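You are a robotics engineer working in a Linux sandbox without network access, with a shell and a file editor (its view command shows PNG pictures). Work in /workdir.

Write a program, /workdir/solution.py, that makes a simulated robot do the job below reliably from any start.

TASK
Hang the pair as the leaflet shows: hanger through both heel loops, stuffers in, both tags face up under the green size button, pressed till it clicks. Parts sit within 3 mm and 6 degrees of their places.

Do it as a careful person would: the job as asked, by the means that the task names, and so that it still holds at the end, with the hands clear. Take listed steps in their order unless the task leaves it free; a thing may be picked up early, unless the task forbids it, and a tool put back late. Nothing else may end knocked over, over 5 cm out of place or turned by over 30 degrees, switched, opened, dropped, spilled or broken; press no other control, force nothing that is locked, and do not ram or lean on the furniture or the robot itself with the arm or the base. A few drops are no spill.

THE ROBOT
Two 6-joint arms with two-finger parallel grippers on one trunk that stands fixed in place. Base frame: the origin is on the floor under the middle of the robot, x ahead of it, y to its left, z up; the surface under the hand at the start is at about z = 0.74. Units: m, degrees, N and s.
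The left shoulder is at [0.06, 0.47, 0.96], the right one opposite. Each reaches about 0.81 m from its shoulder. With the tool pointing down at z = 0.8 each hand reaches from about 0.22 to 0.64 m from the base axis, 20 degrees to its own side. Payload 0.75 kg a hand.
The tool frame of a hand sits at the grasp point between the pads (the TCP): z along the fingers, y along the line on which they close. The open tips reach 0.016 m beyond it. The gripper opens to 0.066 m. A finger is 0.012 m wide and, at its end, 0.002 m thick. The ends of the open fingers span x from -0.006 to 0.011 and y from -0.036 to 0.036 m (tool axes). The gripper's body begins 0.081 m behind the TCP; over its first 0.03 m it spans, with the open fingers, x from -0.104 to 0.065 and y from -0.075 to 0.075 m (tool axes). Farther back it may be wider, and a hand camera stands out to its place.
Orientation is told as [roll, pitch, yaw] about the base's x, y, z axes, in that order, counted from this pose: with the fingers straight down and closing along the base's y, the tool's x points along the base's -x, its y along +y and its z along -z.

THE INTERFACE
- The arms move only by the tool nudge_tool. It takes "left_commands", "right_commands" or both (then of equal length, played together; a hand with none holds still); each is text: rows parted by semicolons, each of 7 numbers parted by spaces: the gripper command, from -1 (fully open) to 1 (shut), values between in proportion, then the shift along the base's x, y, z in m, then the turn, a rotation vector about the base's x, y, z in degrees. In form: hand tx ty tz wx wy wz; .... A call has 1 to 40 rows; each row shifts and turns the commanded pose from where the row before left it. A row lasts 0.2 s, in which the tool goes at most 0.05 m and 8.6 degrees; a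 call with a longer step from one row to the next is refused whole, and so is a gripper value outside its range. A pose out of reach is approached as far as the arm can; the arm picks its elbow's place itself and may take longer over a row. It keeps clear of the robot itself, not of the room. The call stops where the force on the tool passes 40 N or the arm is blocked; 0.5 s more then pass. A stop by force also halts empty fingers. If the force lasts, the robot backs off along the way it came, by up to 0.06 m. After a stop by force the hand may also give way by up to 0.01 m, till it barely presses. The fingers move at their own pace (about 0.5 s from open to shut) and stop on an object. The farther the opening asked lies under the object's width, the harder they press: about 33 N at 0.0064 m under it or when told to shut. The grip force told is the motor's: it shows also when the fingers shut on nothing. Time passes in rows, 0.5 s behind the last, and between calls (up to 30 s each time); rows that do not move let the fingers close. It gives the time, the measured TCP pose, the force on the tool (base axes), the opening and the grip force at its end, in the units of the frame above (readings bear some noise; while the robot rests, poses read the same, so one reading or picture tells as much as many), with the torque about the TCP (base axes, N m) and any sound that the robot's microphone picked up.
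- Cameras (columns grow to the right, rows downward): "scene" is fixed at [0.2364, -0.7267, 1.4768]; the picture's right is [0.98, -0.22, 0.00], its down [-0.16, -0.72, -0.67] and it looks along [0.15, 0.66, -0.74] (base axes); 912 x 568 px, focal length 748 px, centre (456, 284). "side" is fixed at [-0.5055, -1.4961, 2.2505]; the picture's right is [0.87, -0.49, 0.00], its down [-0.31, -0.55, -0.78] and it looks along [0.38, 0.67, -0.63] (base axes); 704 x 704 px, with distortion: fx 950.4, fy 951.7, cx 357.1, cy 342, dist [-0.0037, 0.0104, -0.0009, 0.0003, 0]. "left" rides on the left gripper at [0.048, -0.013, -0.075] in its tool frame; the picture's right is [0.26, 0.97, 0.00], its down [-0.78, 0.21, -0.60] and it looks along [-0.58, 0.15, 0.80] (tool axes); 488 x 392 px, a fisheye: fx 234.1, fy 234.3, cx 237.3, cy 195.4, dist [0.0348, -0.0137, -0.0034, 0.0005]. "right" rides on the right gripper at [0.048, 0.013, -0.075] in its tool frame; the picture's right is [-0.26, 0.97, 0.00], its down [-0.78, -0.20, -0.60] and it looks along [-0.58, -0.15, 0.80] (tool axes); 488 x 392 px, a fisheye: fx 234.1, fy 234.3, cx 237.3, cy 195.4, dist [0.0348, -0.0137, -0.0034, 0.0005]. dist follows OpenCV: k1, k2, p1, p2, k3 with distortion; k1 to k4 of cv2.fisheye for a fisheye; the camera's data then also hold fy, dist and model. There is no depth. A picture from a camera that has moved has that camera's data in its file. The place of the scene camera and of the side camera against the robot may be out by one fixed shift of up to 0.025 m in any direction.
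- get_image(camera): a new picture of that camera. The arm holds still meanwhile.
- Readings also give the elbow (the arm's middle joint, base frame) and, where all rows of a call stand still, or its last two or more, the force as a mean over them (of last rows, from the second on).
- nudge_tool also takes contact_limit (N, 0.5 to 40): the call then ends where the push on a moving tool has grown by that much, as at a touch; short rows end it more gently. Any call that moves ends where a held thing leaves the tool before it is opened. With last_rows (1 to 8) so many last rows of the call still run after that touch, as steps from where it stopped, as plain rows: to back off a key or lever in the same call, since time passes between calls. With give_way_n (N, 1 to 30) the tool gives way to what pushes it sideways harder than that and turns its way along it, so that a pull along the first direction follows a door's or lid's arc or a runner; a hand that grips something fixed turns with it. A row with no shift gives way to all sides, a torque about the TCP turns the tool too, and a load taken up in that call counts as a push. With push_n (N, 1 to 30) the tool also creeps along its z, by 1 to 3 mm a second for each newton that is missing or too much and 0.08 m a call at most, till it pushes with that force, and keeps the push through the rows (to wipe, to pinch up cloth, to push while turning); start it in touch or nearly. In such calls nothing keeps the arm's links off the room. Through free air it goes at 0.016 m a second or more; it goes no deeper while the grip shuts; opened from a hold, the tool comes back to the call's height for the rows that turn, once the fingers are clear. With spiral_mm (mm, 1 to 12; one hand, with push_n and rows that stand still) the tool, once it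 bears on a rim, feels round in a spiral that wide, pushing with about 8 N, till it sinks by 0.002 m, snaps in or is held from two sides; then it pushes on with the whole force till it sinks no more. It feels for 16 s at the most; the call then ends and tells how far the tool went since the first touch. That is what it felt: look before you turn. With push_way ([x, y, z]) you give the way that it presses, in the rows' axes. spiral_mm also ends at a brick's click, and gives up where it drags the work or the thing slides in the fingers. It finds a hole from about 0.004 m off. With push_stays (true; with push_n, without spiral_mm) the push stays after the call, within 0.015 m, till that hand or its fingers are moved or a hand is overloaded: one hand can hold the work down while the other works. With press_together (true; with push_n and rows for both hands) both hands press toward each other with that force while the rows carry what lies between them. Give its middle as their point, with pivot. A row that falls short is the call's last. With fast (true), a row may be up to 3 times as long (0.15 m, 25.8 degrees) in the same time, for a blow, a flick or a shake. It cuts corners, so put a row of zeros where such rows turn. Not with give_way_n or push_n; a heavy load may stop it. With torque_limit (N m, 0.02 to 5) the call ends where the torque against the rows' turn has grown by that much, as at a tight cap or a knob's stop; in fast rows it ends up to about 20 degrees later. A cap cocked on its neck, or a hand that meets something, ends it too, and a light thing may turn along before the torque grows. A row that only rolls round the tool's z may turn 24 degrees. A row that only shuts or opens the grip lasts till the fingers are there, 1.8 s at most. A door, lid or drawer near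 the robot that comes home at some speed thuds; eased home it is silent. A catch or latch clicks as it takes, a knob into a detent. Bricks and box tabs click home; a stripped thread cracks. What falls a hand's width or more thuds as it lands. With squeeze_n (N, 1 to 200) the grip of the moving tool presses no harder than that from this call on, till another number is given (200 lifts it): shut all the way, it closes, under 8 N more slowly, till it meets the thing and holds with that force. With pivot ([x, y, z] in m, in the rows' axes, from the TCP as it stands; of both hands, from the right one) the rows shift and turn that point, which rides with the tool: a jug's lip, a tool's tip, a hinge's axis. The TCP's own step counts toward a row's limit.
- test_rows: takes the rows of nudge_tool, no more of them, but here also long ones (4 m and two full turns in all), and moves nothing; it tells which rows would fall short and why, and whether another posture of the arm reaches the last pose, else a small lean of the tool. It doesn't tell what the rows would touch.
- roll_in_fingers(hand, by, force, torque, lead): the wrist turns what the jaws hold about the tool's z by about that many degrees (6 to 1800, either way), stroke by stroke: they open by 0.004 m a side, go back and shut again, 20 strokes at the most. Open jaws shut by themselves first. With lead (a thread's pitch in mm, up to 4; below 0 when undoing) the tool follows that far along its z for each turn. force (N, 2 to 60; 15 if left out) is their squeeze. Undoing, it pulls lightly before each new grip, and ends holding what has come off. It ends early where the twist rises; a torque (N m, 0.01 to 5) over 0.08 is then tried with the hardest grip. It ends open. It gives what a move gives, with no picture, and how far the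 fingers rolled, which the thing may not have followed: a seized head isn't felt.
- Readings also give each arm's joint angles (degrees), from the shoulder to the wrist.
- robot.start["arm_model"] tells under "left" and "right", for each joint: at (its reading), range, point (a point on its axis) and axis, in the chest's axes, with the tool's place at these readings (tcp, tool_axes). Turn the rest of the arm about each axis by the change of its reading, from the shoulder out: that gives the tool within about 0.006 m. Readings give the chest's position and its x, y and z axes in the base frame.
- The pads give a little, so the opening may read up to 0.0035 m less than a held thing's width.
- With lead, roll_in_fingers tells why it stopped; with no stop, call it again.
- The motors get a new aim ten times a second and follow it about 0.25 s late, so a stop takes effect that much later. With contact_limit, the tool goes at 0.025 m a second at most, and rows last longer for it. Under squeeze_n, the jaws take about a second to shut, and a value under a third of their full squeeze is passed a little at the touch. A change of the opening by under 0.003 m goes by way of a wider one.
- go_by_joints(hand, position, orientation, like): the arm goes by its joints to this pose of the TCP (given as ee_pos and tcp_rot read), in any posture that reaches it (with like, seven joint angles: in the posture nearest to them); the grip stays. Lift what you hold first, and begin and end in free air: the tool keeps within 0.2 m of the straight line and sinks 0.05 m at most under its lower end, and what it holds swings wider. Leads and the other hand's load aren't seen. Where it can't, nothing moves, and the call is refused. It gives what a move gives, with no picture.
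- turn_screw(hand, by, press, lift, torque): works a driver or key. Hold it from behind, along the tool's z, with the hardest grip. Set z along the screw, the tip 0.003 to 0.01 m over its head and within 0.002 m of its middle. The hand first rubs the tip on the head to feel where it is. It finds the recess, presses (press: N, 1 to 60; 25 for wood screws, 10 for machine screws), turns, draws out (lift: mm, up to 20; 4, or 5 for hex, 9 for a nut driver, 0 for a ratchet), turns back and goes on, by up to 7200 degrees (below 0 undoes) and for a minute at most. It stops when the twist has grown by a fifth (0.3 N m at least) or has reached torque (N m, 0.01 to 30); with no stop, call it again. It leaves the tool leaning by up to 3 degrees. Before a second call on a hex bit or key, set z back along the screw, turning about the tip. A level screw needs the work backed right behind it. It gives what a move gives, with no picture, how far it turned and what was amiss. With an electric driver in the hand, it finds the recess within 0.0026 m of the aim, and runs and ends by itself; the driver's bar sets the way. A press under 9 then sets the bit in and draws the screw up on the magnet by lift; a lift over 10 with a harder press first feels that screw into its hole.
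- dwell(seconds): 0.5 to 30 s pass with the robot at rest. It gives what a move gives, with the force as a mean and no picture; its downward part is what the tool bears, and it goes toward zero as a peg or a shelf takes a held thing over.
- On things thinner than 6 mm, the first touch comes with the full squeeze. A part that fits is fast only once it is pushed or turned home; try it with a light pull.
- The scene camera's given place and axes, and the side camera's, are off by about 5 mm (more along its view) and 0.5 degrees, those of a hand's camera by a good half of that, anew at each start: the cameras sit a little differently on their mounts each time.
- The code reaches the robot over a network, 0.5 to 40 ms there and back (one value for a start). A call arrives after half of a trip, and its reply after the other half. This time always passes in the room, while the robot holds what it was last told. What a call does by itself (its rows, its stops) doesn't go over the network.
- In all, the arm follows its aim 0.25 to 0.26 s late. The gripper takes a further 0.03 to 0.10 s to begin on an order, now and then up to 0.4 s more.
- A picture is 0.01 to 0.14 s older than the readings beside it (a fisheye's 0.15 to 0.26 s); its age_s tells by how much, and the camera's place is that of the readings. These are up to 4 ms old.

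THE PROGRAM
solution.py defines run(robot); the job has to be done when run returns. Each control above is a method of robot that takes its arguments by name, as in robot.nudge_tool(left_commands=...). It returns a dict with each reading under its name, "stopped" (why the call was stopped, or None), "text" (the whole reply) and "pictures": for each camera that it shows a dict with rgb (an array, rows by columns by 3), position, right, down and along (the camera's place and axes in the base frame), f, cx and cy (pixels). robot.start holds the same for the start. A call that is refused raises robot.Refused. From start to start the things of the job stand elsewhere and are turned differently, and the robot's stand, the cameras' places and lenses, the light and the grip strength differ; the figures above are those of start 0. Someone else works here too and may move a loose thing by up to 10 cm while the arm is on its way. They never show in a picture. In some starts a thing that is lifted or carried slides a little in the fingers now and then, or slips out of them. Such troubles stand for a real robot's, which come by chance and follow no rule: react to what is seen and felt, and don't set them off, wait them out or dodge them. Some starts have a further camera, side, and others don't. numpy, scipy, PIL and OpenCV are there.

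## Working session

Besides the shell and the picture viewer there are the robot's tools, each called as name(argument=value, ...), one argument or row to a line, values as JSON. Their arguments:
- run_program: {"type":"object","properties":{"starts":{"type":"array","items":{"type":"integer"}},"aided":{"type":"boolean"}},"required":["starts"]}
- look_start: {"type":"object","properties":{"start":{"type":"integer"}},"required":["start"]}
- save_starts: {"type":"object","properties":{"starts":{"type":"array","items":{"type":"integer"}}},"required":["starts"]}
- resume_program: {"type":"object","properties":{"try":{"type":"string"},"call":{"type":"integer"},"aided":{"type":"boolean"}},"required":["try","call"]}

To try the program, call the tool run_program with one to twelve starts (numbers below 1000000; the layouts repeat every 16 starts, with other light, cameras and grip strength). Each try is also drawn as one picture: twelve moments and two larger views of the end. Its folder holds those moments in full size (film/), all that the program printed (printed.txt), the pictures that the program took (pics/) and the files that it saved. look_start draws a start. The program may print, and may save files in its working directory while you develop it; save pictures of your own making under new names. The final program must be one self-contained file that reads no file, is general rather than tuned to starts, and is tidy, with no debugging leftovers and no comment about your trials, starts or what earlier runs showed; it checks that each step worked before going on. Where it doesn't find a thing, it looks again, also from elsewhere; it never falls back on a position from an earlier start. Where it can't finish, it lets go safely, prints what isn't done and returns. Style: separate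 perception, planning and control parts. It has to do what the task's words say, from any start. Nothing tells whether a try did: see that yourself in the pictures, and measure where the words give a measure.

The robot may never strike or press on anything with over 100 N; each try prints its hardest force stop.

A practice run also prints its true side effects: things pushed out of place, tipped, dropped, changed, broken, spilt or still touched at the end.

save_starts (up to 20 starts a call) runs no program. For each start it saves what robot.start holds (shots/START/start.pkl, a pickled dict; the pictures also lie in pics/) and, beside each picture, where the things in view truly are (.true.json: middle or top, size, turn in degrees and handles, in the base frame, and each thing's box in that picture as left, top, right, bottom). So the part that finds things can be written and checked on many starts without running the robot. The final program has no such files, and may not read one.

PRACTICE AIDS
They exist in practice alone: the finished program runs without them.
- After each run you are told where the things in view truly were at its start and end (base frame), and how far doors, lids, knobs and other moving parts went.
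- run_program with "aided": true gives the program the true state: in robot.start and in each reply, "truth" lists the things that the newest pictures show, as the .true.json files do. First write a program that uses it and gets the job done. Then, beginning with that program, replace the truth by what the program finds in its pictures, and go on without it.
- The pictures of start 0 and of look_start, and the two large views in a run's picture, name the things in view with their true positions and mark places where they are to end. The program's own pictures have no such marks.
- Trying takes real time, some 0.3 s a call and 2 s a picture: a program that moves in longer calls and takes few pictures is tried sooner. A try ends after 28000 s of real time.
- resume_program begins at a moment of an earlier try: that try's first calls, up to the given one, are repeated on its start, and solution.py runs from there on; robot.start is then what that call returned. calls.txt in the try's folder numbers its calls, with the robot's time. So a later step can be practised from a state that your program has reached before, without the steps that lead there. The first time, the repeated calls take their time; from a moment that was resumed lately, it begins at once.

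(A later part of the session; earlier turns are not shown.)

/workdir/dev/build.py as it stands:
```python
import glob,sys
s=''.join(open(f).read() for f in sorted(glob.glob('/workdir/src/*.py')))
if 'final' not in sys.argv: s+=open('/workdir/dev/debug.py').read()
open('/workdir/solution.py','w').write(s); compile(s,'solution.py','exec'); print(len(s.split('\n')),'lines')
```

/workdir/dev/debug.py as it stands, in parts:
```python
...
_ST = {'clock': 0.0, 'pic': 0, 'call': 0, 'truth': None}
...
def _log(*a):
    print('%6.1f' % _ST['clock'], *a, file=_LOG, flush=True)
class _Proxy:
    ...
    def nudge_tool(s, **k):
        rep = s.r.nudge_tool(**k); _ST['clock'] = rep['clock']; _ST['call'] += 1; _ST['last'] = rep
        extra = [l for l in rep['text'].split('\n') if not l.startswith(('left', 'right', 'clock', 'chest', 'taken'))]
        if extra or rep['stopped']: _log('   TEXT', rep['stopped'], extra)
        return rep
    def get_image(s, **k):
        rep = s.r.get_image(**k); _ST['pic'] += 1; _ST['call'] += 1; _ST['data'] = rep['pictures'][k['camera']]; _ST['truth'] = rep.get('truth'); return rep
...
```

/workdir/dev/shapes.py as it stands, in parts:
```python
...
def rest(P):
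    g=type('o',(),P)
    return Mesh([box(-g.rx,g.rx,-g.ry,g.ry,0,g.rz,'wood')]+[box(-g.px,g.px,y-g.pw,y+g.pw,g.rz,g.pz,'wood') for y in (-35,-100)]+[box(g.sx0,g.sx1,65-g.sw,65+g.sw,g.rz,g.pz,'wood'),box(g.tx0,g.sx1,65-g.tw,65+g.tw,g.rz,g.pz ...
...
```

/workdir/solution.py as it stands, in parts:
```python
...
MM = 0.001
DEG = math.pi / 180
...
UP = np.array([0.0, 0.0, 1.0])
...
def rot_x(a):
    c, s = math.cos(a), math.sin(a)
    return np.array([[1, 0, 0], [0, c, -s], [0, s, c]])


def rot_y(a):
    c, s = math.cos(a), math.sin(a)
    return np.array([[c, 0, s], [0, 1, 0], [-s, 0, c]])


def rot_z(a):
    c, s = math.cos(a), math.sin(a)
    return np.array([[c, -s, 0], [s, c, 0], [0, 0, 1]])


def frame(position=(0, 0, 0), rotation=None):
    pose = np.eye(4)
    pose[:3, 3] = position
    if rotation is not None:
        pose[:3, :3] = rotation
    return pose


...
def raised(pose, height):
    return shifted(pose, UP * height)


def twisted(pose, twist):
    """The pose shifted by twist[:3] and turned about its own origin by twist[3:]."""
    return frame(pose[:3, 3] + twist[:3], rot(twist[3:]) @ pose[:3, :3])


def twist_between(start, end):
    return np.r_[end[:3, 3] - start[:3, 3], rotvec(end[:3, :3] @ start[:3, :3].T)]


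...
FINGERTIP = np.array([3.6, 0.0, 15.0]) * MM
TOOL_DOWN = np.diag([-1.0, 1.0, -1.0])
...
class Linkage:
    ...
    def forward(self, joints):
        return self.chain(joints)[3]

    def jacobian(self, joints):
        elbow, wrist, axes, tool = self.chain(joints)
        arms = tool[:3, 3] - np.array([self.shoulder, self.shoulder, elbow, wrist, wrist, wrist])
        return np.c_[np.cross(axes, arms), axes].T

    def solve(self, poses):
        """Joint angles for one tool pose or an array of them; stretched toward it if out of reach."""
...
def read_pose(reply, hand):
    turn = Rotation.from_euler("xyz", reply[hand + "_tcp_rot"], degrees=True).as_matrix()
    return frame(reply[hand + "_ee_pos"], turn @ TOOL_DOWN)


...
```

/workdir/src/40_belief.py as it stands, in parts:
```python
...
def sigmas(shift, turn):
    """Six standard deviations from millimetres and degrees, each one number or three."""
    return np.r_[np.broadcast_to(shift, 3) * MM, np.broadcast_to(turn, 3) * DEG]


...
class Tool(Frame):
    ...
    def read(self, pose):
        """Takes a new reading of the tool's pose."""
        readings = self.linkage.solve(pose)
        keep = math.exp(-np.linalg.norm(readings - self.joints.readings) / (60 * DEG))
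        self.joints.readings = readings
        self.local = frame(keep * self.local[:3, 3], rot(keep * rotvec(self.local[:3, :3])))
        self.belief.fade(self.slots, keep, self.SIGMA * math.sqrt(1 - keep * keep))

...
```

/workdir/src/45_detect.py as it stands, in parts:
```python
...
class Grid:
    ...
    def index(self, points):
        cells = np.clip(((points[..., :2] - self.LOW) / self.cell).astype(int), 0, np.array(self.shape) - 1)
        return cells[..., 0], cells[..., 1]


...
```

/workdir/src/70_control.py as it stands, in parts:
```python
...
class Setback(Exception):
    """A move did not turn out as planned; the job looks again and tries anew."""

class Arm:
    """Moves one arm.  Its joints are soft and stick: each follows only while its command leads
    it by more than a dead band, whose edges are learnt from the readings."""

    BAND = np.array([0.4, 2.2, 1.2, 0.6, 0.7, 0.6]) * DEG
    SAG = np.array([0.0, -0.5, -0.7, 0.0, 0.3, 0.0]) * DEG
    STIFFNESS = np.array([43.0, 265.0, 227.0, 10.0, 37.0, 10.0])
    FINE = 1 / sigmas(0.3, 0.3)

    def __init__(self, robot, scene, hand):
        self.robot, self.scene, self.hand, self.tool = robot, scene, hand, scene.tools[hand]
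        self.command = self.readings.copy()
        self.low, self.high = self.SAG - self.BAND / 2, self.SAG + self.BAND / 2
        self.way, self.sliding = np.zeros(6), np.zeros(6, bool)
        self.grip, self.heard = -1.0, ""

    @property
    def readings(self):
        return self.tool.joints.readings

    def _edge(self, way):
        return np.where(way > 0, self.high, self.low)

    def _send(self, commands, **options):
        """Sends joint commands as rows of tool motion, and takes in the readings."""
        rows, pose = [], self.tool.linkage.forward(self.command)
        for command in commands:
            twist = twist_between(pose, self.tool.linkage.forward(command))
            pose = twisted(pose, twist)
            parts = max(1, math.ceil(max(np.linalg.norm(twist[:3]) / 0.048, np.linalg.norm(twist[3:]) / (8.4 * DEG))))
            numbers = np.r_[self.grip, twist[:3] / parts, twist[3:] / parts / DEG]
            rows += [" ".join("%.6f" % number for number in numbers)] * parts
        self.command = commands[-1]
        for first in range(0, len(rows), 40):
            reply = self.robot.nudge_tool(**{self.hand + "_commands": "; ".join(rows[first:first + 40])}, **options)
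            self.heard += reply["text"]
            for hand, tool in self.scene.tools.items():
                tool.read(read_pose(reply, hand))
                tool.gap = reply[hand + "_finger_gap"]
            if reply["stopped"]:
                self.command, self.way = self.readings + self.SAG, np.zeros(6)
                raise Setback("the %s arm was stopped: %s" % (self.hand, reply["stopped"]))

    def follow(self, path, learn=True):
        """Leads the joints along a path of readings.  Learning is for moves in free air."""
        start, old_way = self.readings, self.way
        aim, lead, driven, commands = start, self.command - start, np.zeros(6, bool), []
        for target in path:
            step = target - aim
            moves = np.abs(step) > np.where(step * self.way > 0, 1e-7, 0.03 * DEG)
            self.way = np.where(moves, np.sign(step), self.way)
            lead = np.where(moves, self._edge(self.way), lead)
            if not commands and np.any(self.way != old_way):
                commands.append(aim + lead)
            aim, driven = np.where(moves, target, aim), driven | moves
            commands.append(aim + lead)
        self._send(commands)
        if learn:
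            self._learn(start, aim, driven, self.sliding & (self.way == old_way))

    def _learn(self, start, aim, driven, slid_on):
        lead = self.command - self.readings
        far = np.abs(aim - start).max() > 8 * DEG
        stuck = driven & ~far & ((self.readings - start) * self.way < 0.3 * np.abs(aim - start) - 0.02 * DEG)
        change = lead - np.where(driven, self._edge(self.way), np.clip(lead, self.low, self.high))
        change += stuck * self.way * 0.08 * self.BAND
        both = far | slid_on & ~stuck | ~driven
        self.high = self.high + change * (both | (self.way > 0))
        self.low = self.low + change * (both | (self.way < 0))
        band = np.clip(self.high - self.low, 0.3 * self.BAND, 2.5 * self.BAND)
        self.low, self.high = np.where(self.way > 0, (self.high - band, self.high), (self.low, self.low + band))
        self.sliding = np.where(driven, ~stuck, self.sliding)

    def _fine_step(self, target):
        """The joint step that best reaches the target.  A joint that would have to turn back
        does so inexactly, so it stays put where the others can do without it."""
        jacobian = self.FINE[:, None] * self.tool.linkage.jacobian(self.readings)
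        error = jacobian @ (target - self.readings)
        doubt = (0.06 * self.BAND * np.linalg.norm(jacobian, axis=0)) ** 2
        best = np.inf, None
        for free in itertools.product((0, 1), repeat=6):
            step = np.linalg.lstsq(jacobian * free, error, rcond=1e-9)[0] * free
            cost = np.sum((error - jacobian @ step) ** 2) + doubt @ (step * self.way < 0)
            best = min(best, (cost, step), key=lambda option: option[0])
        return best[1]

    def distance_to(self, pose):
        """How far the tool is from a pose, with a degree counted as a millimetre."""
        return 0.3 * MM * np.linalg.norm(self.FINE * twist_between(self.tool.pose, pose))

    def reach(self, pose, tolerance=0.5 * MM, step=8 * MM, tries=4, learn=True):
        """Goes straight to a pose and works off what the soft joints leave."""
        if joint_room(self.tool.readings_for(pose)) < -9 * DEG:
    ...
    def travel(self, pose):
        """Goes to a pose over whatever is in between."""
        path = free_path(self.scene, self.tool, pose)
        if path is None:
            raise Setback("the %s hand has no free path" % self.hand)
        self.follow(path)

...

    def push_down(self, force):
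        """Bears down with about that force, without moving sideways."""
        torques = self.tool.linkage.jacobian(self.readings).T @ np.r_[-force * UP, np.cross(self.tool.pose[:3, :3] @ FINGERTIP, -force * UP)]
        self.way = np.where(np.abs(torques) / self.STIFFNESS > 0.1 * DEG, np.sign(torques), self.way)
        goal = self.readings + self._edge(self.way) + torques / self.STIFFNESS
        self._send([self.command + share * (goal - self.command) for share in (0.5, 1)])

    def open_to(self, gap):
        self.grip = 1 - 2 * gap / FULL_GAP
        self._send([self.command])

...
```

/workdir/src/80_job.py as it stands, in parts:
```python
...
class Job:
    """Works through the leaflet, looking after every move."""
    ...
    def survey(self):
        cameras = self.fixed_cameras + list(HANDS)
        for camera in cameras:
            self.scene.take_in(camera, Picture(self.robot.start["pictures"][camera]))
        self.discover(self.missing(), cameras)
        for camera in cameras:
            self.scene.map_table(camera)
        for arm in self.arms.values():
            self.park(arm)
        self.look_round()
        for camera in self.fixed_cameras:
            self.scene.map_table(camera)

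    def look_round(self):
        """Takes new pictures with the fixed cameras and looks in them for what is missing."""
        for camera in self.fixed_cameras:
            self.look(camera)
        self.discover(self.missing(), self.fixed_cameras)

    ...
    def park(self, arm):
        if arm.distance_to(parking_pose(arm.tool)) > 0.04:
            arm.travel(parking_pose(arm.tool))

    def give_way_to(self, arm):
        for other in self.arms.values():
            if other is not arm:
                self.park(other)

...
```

```bash
cd /workdir; python - <<'EOF'
s=open('src/70_control.py').read()
a=s.index('class Arm:'); b=s.index('    def _fine_step')
s=s[:a]+'''class Arm:
    """Moves one arm.  Its joints are soft and stick: each follows only while its command leads
    it by more than a dead band, whose edges are learnt from the readings.  At rest the command
    lies in the middle of the band, where the joint does not creep."""

    BAND = np.array([0.4, 1.7, 1.1, 0.6, 0.65, 0.55]) * DEG
    SAG = np.array([0.0, -0.7, -0.35, 0.0, 0.1, 0.0]) * DEG
    STIFFNESS = np.array([43.0, 265.0, 227.0, 10.0, 37.0, 10.0])
    WIGGLE = np.array([0, 0.7, 0, 0, 0, 0]) * DEG
    FINE = 1 / sigmas(0.3, 0.3)

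    def __init__(self, robot, scene, hand):
        self.robot, self.scene, self.hand, self.tool = robot, scene, hand, scene.tools[hand]
        self.command = self.readings.copy()
        self.low, self.high = self.SAG - self.BAND / 2, self.SAG + self.BAND / 2
        self.way, self.grip, self.heard = np.zeros(6), -1.0, ""

    @property
    def readings(self):
        return self.tool.joints.readings

    def _lead(self, way):
        """The edge of the band for joints that move this way, its middle for those that rest."""
        return (self.high + self.low) / 2 + way * (self.high - self.low) / 2

    def _take_in(self, reply):
        self.heard += reply["text"]
        for hand, tool in self.scene.tools.items():
            tool.read(read_pose(reply, hand))
            tool.gap = reply[hand + "_finger_gap"]
        if reply["stopped"]:
            self.command = self.readings
            raise Setback("the %s arm was stopped: %s" % (self.hand, reply["stopped"]))

    def hold_still(self, reply):
        """Commands the pose of this reply outright, so that the command is known from here on."""
        self.command = self.tool.linkage.solve(read_pose(reply, self.hand))
        self._take_in(self.robot.go_by_joints(
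            hand=self.hand, position=reply[self.hand + "_ee_pos"], orientation=reply[self.hand + "_tcp_rot"],
            like=reply[self.hand + "_joint angles"]))

    def _send(self, commands, **options):
        """Sends joint commands as rows of tool motion."""
        rows, pose = [], self.tool.linkage.forward(self.command)
        for command in commands:
            twist = twist_between(pose, self.tool.linkage.forward(command))
            pose = twisted(pose, twist)
            parts = max(1, math.ceil(max(np.linalg.norm(twist[:3]) / 0.048, np.linalg.norm(twist[3:]) / (8.4 * DEG))))
            numbers = np.r_[self.grip, twist[:3] / parts, twist[3:] / parts / DEG]
            rows += [" ".join("%.6f" % number for number in numbers)] * parts
        self.command = commands[-1]
        for first in range(0, len(rows), 40):
            text = "; ".join(rows[first:first + 40])
            self._take_in(self.robot.nudge_tool(**{self.hand + "_commands": text}, **options))

    def follow(self, path, learn=True):
        """Leads the joints along a path of readings.  Learning is for moves in free air."""
        start = aim = self.readings
        way, commands = np.zeros(6), []
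        for target in path:
            step = target - aim
            moves = np.abs(step) > np.where(step * way > 0, 0, 0.02 * DEG)
            way = np.where(moves, np.sign(step), way)
            if not commands and len(path) > 1:
                commands.append(aim + 0.8 * self._lead(way) + 0.2 * self._lead(0))
            aim = np.where(moves, target, aim)
            commands.append(aim + self._lead(way))
        # The robot passes over very small steps; a wiggle within the band makes it take the last one.
        last = commands[-1]
        self._send(commands + [last - self.WIGGLE * (way if way[1] else 0.6), last, last, aim + self._lead(0)])
        if learn:
            self._learn(aim - start, self.readings - start, way)

    def _learn(self, wanted, gone, way):
        far = np.abs(wanted).max() > 8 * DEG
        stuck = (way != 0) & ~far & (gone * way < 0.3 * np.abs(wanted) - 0.03 * DEG)
        change = 0.85 * (wanted - gone) + stuck * way * 0.08 * self.BAND
        both = far | (way == self.way) & ~stuck | (way == 0)
        self.high = self.high + change * (both | (way > 0))
        self.low = self.low + change * (both | (way < 0))
        band = np.clip(self.high - self.low, 0.5 * self.BAND, 2.2 * self.BAND)
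        self.low, self.high = np.where(way > 0, (self.high - band, self.high), (self.low, self.low + band))
        self.way = np.where(way != 0, way * ~stuck, self.way)

'''+s[b:]
s=s.replace("doubt @ (step * self.way < 0)","doubt @ (np.array(free) * np.where(step * self.way > 0, 0.2, 1))")
a=s.index('    def push_down'); b=s.index('    def open_to')
s=s[:a]+'''    def push_down(self, force):
        """Bears down on the fingertips with about that force, without pushing sideways."""
        wrench = np.r_[-force * UP, np.cross(self.tool.pose[:3, :3] @ FINGERTIP, -force * UP)]
        bend = self.tool.linkage.jacobian(self.readings).T @ wrench / self.STIFFNESS
        goal = self.readings + self._lead(np.clip(bend / (0.3 * DEG), -1, 1)) + bend
        self._send([(self.command + goal) / 2, goal])

'''+s[b:]
open('src/70_control.py','w').write(s)
s=open('src/80_job.py').read()
s=s.replace('''        for arm in self.arms.values():
            self.park(arm)
        self.look_round()
        for camera in self.fixed''','''        for arm in self.arms.values():
            arm.hold_still(self.robot.start)
            self.park(arm)
        self.look_round()
        for camera in self.fixed''')
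open('src/80_job.py','w').write(s)
s=open('dev/debug.py').read()
s=s.replace("    def get_image(s, **k):","    def go_by_joints(s, **k):\n        _ST['call'] += 1; return s.r.go_by_joints(**k)\n    def get_image(s, **k):")
open('dev/debug.py','w').write(s)
EOF
cat > dev/e7.py <<'EOF'

def run(robot):
    robot=_Proxy(robot); job=Job(robot); rng=np.random.default_rng(0)
    for arm in job.arms.values(): arm.hold_still(robot.start); job.park(arm)
    for h,p,R in (('left',(.36,.25,.88),rot_x(.1)),('right',(.55,-.08,.9),rot_z(.3)@rot_x(.15)@rot_y(-.5)),('right',(.3,-.3,.9),rot_z(2.)@rot_y(.1))):
        arm=job.arms[h]; job.give_way_to(arm); P=frame(p,R@TOOL_DOWN); arm.travel(raised(P,.03)); _log('POSE',arm.readings/DEG)
        for k in range(9):
            if k==0 or k==5: Q=raised(P,-.002*k)
            else: Q=twisted(Q,rng.normal(0,1,6)*sigmas(.8,.4))
            c=_ST['call']; arm.reach(Q,tolerance=.4*MM); _log('reach',k,'calls',_ST['call']-c,'%.2f'%(arm.distance_to(Q)/MM))
        p0=arm.tool.pose; arm._send([arm.command]*10); _log('creep',twist_between(p0,arm.tool.pose)[:3]/MM)
EOF
python dev/build.py; cat dev/e7.py >> solution.py
```

```text
2190 lines
```

run_program(
  starts=[1,8],
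)

```text
start 1: the program crashed; ended at 1 s after 1 calls; force stops 0; side effects: none; picture: runs/010_start1/film.png
truly, at the start (base frame, m): studded hanger middle [0.352, 0.294, 0.771], turned -81.0 degrees; kraft tag middle [0.377, 0.196, 0.763], turned -81.0 degrees; barcode tag middle [0.388, 0.132, 0.763], turned -81.0 degrees; light blue trainer middle [0.434, -0.474, 0.782], turned -94.0 degrees; pulp stuffer middle [0.261, -0.169, 0.772], turned 27.0 degrees; light blue trainer middle [0.401, -0.258, 0.782], turned -164.0 degrees; pulp stuffer middle [0.601, -0.306, 0.772], turned 46.0 degrees; green size button middle [0.263, 0.268, 0.748], turned 163.0 degrees; shoe strap middle [0.403, -0.268, 0.802], turned to -0.0 degrees (shut 0.0, open 110.0); tag rest middle [0.372, 0.231, 0.751], turned -81.0 degrees; yellow size button middle [0.47, 0.22, 0.748], turned -90.0 degrees; shoe strap middle [0.443, -0.474, 0.802], turned to -0.0 degrees (shut 0.0, open 110.0); red size button middle [0.51, 0.28, 0.748], turned -90.0 degrees; leaflet middle [0.721, 0.06, 0.873], turned -74.0 degrees
truly, at the end (base frame, m): studded hanger middle [0.352, 0.294, 0.771], turned -81.0 degrees; kraft tag middle [0.377, 0.196, 0.763], turned -81.0 degrees; barcode tag middle [0.388, 0.132, 0.763], turned -81.0 degrees; light blue trainer middle [0.434, -0.474, 0.782], turned -94.0 degrees; pulp stuffer middle [0.261, -0.169, 0.772], turned 27.0 degrees; light blue trainer middle [0.401, -0.258, 0.782], turned -164.0 degrees; pulp stuffer middle [0.601, -0.306, 0.772], turned 46.0 degrees; green size button middle [0.263, 0.268, 0.748], turned 163.0 degrees; shoe strap middle [0.403, -0.268, 0.802], turned to -0.0 degrees (shut 0.0, open 110.0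); tag rest middle [0.372, 0.231, 0.751], turned -81.0 degrees; yellow size button middle [0.47, 0.22, 0.748], turned -90.0 degrees; shoe strap middle [0.443, -0.474, 0.802], turned to -0.0 degrees (shut 0.0, open 110.0); red size button middle [0.51, 0.28, 0.748], turned -90.0 degrees; leaflet middle [0.721, 0.06, 0.873], turned -74.0 degrees
truly, parts that move: shoe strap turns from 0 (shut) to 110 (open) degrees: -0 at the start, -0 to -0 on the way, -0 at the end; shoe strap turns from 0 (shut) to 110 (open) degrees: -0 at the start, -0 to -0 on the way, -0 at the end
Traceback (most recent call last):
  File "solution.py", line 2193, in run
    for arm in job.arms.values(): arm.hold_still(robot.start); job.park(arm)
                                                               ~~~~~~~~^^^^^
  File "solution.py", line 1977, in park
    arm.travel(parking_pose(arm.tool))
    ~~~~~~~~~~^^^^^^^^^^^^^^^^^^^^^^^^
  File "solution.py", line 1873, in travel
    path = free_path(self.scene, self.tool, pose)
  File "solution.py", line 1409, in free_path
    obstacles, load = Obstacles(standing_bodies(scene), scene), scene.load_of(tool)
                      ~~~~~~~~~^^^^^^^^^^^^^^^^^^^^^^^^^^^^^^^
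  File "solution.py", line 1345, in __init__
    others = scene.table.heights()
  File "solution.py", line 1110, in heights
    beyond_edge = np.maximum.accumulate(self.support(), axis=0)
                                        ~~~~~~~~~~~~^^
  File "solution.py", line 1105, in support
    cells = np.argwhere(patches == 1 + np.argmax(stats[1:, cv2.CC_STAT_AREA]))
                                       ~~~~~~~~~^^^^^^^^^^^^^^^^^^^^^^^^^^^^^
ValueError: attempt to get argmax of an empty sequence

start 8: the program crashed; ended at 1 s after 1 calls; force stops 0; side effects: none; picture: runs/010_start8/film.png
truly, at the start (base frame, m): studded hanger middle [0.33, 0.369, 0.771], turned -88.0 degrees; kraft tag middle [0.342, 0.27, 0.763], turned -88.0 degrees; barcode tag middle [0.344, 0.205, 0.763], turned -88.0 degrees; light blue trainer middle [0.527, -0.42, 0.782], turned -2.0 degrees; pulp stuffer middle [0.44, -0.185, 0.772], turned -142.0 degrees; light blue trainer middle [0.267, -0.192, 0.782], turned -150.0 degrees; pulp stuffer middle [0.447, -0.394, 0.772], turned 60.0 degrees; green size button middle [0.306, 0.126, 0.748], turned -69.0 degrees; shoe strap middle [0.272, -0.2, 0.802], turned to -0.0 degrees (shut 0.0, open 110.0); yellow size button middle [0.42, 0.22, 0.748], turned -90.0 degrees; tag rest middle [0.341, 0.305, 0.751], turned -88.0 degrees; red size button middle [0.46, 0.28, 0.748], turned -90.0 degrees; shoe strap middle [0.527, -0.411, 0.802], turned to -0.0 degrees (shut 0.0, open 110.0); leaflet middle [0.7, -0.082, 0.873], turned -97.0 degrees
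truly, at the end (base frame, m): studded hanger middle [0.33, 0.369, 0.771], turned -88.0 degrees; kraft tag middle [0.342, 0.27, 0.763], turned -88.0 degrees; barcode tag middle [0.344, 0.205, 0.763], turned -88.0 degrees; light blue trainer middle [0.527, -0.42, 0.782], turned -2.0 degrees; pulp stuffer middle [0.44, -0.185, 0.772], turned -142.0 degrees; light blue trainer middle [0.267, -0.192, 0.782], turned -150.0 degrees; pulp stuffer middle [0.447, -0.394, 0.772], turned 60.0 degrees; green size button middle [0.306, 0.126, 0.748], turned -69.0 degrees; yellow size button middle [0.42, 0.22, 0.748], turned -90.0 degrees; shoe strap middle [0.272, -0.2, 0.802], turned to -0.0 degrees (shut 0.0, open 110.0); tag rest middle [0.341, 0.305, 0.751], turned -88.0 degrees; red size button middle [0.46, 0.28, 0.748], turned -90.0 degrees; shoe strap middle [0.527, -0.411, 0.802], turned to -0.0 degrees (shut 0.0, open 110.0); leaflet middle [0.7, -0.082, 0.873], turned -97.0 degrees
truly, parts that move: shoe strap turns from 0 (shut) to 110 (open) degrees: -0 at the start, -0 to -0 on the way, -0 at the end; shoe strap turns from 0 (shut) to 110 (open) degrees: -0 at the start, -0 to -0 on the way, -0 at the end
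Traceback (most recent call last):
  File "solution.py", line 2193, in run
    for arm in job.arms.values(): arm.hold_still(robot.start); job.park(arm)
                                                               ~~~~~~~~^^^^^
  File "solution.py", line 1977, in park
    arm.travel(parking_pose(arm.tool))
    ~~~~~~~~~~^^^^^^^^^^^^^^^^^^^^^^^^
  File "solution.py", line 1873, in travel
    path = free_path(self.scene, self.tool, pose)
  File "solution.py", line 1409, in free_path
    obstacles, load = Obstacles(standing_bodies(scene), scene), scene.load_of(tool)
                      ~~~~~~~~~^^^^^^^^^^^^^^^^^^^^^^^^^^^^^^^
  File "solution.py", line 1345, in __init__
    others = scene.table.heights()
  File "solution.py", line 1110, in heights
    beyond_edge = np.maximum.accumulate(self.support(), axis=0)
                                        ~~~~~~~~~~~~^^
  File "solution.py", line 1105, in support
    cells = np.argwhere(patches == 1 + np.argmax(stats[1:, cv2.CC_STAT_AREA]))
                                       ~~~~~~~~~^^^^^^^^^^^^^^^^^^^^^^^^^^^^^
ValueError: attempt to get argmax of an empty sequence
```

```bash
cd /workdir; ls; wc -l src/* dev/*; cat src/00_head.py src/10_arm.py
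```

```text
dev
pics
runs
shots
solution.py
src
start0
v
   125 src/00_head.py
    81 src/10_arm.py
   130 src/20_mesh.py
   178 src/25_parts.py
   303 src/30_camera.py
   184 src/40_belief.py
   115 src/45_detect.py
   200 src/50_eyes.py
   432 src/60_plan.py
   151 src/70_control.py
   212 src/80_job.py
    14 dev/aerr.py
    78 dev/ba.py
     4 dev/build.py
    78 dev/debug.py
    19 dev/e1.py
    19 dev/e2.py
    21 dev/e3.py
    50 dev/e4.py
    21 dev/e5.py
    20 dev/e6.py
    11 dev/e7.py
   127 dev/exlib.py
    25 dev/fall.py
    29 dev/fing.py
    10 dev/fjig.py
    18 dev/frest.py
    54 dev/fshoe.py
    26 dev/fshoe2.py
    49 dev/leaf.py
     8 dev/lib.py
    15 dev/mont.py
   198 dev/old30.py
    15 dev/plot.py
    62 dev/shapes.py
    17 dev/t1.py
    10 dev/t10.py
    27 dev/t2.py
    32 dev/t3.py
    19 dev/t4.py
    37 dev/t5.py
    11 dev/t6.py
    17 dev/t7.py
    23 dev/t8.py
    23 dev/t9.py
    30 dev/tl.py
  3328 total
"""Hang a pair of trainers on a studded hanger, as the leaflet shows.

The file has four parts: models (arm, parts), perception (edge fitting into one Gaussian
estimate of arms, cameras and things), planning (grasps, relays, paths) and control (moves,
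visual servoing, the steps of the job).  Lengths are in metres and angles in radians, except
in the shapes of the parts (millimetres) and where a name or comment says degrees.
"""
import os

os.environ.setdefault("OMP_NUM_THREADS", "1")
os.environ.setdefault("OPENBLAS_NUM_THREADS", "1")

import itertools
import math
from dataclasses import dataclass, field

import cv2
import numpy as np
from scipy.spatial.transform import Rotation

MM = 0.001
DEG = math.pi / 180
TABLE_Z = 0.74
HANDS = ("left", "right")
UP = np.array([0.0, 0.0, 1.0])


# ======================================================================================
# Geometry
# ======================================================================================

def rot(vector):
    """Rotation matrix of a rotation vector."""
    return cv2.Rodrigues(np.asarray(vector, float))[0]


def rotvec(matrix):
    return Rotation.from_matrix(matrix).as_rotvec()


def rot_x(a):
    c, s = math.cos(a), math.sin(a)
    return np.array([[1, 0, 0], [0, c, -s], [0, s, c]])


def rot_y(a):
    c, s = math.cos(a), math.sin(a)
    return np.array([[c, 0, s], [0, 1, 0], [-s, 0, c]])


def rot_z(a):
    c, s = math.cos(a), math.sin(a)
    return np.array([[c, -s, 0], [s, c, 0], [0, 0, 1]])


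def frame(position=(0, 0, 0), rotation=None):
    pose = np.eye(4)
    pose[:3, 3] = position
    if rotation is not None:
        pose[:3, :3] = rotation
    return pose


def flat(x, y, z=0.0, yaw=0.0):
    """A level pose."""
    return frame((x, y, z), rot_z(yaw))


def inverse(pose):
    return frame(-pose[:3, :3].T @ pose[:3, 3], pose[:3, :3].T)


def apply(pose, points):
    return np.asarray(points) @ pose[:3, :3].T + pose[:3, 3]


def shifted(pose, shift):
    return frame(pose[:3, 3] + shift, pose[:3, :3])


def raised(pose, height):
    return shifted(pose, UP * height)


def twisted(pose, twist):
    """The pose shifted by twist[:3] and turned about its own origin by twist[3:]."""
    return frame(pose[:3, 3] + twist[:3], rot(twist[3:]) @ pose[:3, :3])


def twist_between(start, end):
    return np.r_[end[:3, 3] - start[:3, 3], rotvec(end[:3, :3] @ start[:3, :3].T)]


def yaw_of(pose):
    return math.atan2(pose[1, 0], pose[0, 0])


def tilt_of(pose):
    return math.acos(min(1.0, max(-1.0, pose[2, 2])))


def wrap(angle, period=2 * math.pi):
    return (angle + period / 2) % period - period / 2


def unit(vectors):
    return vectors / (np.linalg.norm(vectors, axis=-1, keepdims=True) + 1e-12)


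def skew(v):
    return np.array([[0, -v[2], v[1]], [v[2], 0, -v[0]], [-v[1], v[0], 0]])


def lever(offset):
    """Maps a twist about one point to the same motion told about a point `offset` away."""
    matrix = np.eye(6)
    matrix[:3, 3:] = -skew(offset)
    return matrix


def orthonormal(matrix):
    u, _, vt = np.linalg.svd(matrix)
    return u @ vt


# ======================================================================================
# Models: the arms
# ======================================================================================

SHOULDER = np.array([0.06, 0.47, 0.96])
UPPER_ARM = np.array([0.06, 0.0, 0.3])
FOREARM = 0.3
LONGEST_SPAN = 0.6045
HAND_LENGTH = 0.1997
FULL_GAP = 0.066
FINGERTIP = np.array([3.6, 0.0, 15.0]) * MM
TOOL_DOWN = np.diag([-1.0, 1.0, -1.0])

# Joint ranges that the plans keep to.  The elbow's lower end keeps the arm short of full stretch.
JOINT_LOW = np.array([-135, -100, 30, -110, 12, -171]) * DEG
JOINT_HIGH = np.array([135, 66, 170, 110, 122, 171]) * DEG


class Linkage:
    """Kinematics of one arm: waist, shoulder, elbow, forearm roll, wrist bend, wrist roll."""

    def __init__(self, hand):
        self.side = 1 if hand == "left" else -1
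        self.shoulder = SHOULDER * (1, self.side, 1)

    def chain(self, joints):
        """The elbow, the wrist, the joint axes and the tool's pose."""
        waist = rot_z(joints[0])
        upper = waist @ rot_y(joints[1])
        fore = upper @ rot_y(joints[2]) @ rot_z(joints[3])
        tool = fore @ rot_y(joints[4]) @ rot_z(joints[5])
        elbow = self.shoulder + upper @ UPPER_ARM
        wrist = elbow + FOREARM * fore[:, 2]
        axes = np.array([UP, waist[:, 1], waist[:, 1], fore[:, 2], fore[:, 1], tool[:, 2]])
        return elbow, wrist, axes, frame(wrist + HAND_LENGTH * tool[:, 2], tool)

    def forward(self, joints):
        return self.chain(joints)[3]

    def jacobian(self, joints):
        elbow, wrist, axes, tool = self.chain(joints)
        arms = tool[:3, 3] - np.array([self.shoulder, self.shoulder, elbow, wrist, wrist, wrist])
        return np.c_[np.cross(axes, arms), axes].T

    def solve(self, poses):
        """Joint angles for one tool pose or an array of them; stretched toward it if out of reach."""
        wrist = poses[..., :3, 3] - HAND_LENGTH * poses[..., :3, 2] - self.shoulder
        upper, crank = np.linalg.norm(UPPER_ARM), math.atan2(UPPER_ARM[0], UPPER_ARM[2])
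        span = np.clip(np.linalg.norm(wrist, axis=-1), 0.02, LONGEST_SPAN)
        waist = np.arctan2(wrist[..., 1], wrist[..., 0])
        elbow = np.arccos((span ** 2 - upper ** 2 - FOREARM ** 2) / (2 * upper * FOREARM)) + crank
        shoulder = (np.arctan2(np.hypot(wrist[..., 0], wrist[..., 1]), wrist[..., 2]) - crank
                    - np.arccos((span ** 2 + upper ** 2 - FOREARM ** 2) / (2 * upper * span)))
        cw, sw = np.cos(waist)[..., None], np.sin(waist)[..., None]
        cf, sf = np.cos(shoulder + elbow)[..., None], np.sin(shoulder + elbow)[..., None]
        out = cw * poses[..., 0, :3] + sw * poses[..., 1, :3]
        y = cw * poses[..., 1, :3] - sw * poses[..., 0, :3]
        x, z = cf * out - sf * poses[..., 2, :3], sf * out + cf * poses[..., 2, :3]
        return np.stack([waist, shoulder, elbow, np.arctan2(y[..., 2], x[..., 2]),
                         np.arccos(np.clip(z[..., 2], -1, 1)), np.arctan2(z[..., 1], -z[..., 0])], -1)


def joint_room(joints):
    """The least angle by which the joints lie inside their ranges."""
    return np.minimum(joints - JOINT_LOW, JOINT_HIGH - joints).min(axis=-1)


def read_pose(reply, hand):
    turn = Rotation.from_euler("xyz", reply[hand + "_tcp_rot"], degrees=True).as_matrix()
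    return frame(reply[hand + "_ee_pos"], turn @ TOOL_DOWN)


def camera_mount(hand):
    """Nominal pose of a hand's camera in the tool frame."""
    side = 1 if hand == "left" else -1
    axes = np.array([[0.2559 * side, -0.7756, -0.5771],
                     [0.9667, 0.2053 * side, 0.1527 * side],
                     [0.0, -0.5970, 0.8023]])
    return frame((0.048, -0.0125 * side, -0.075), orthonormal(axes))
```

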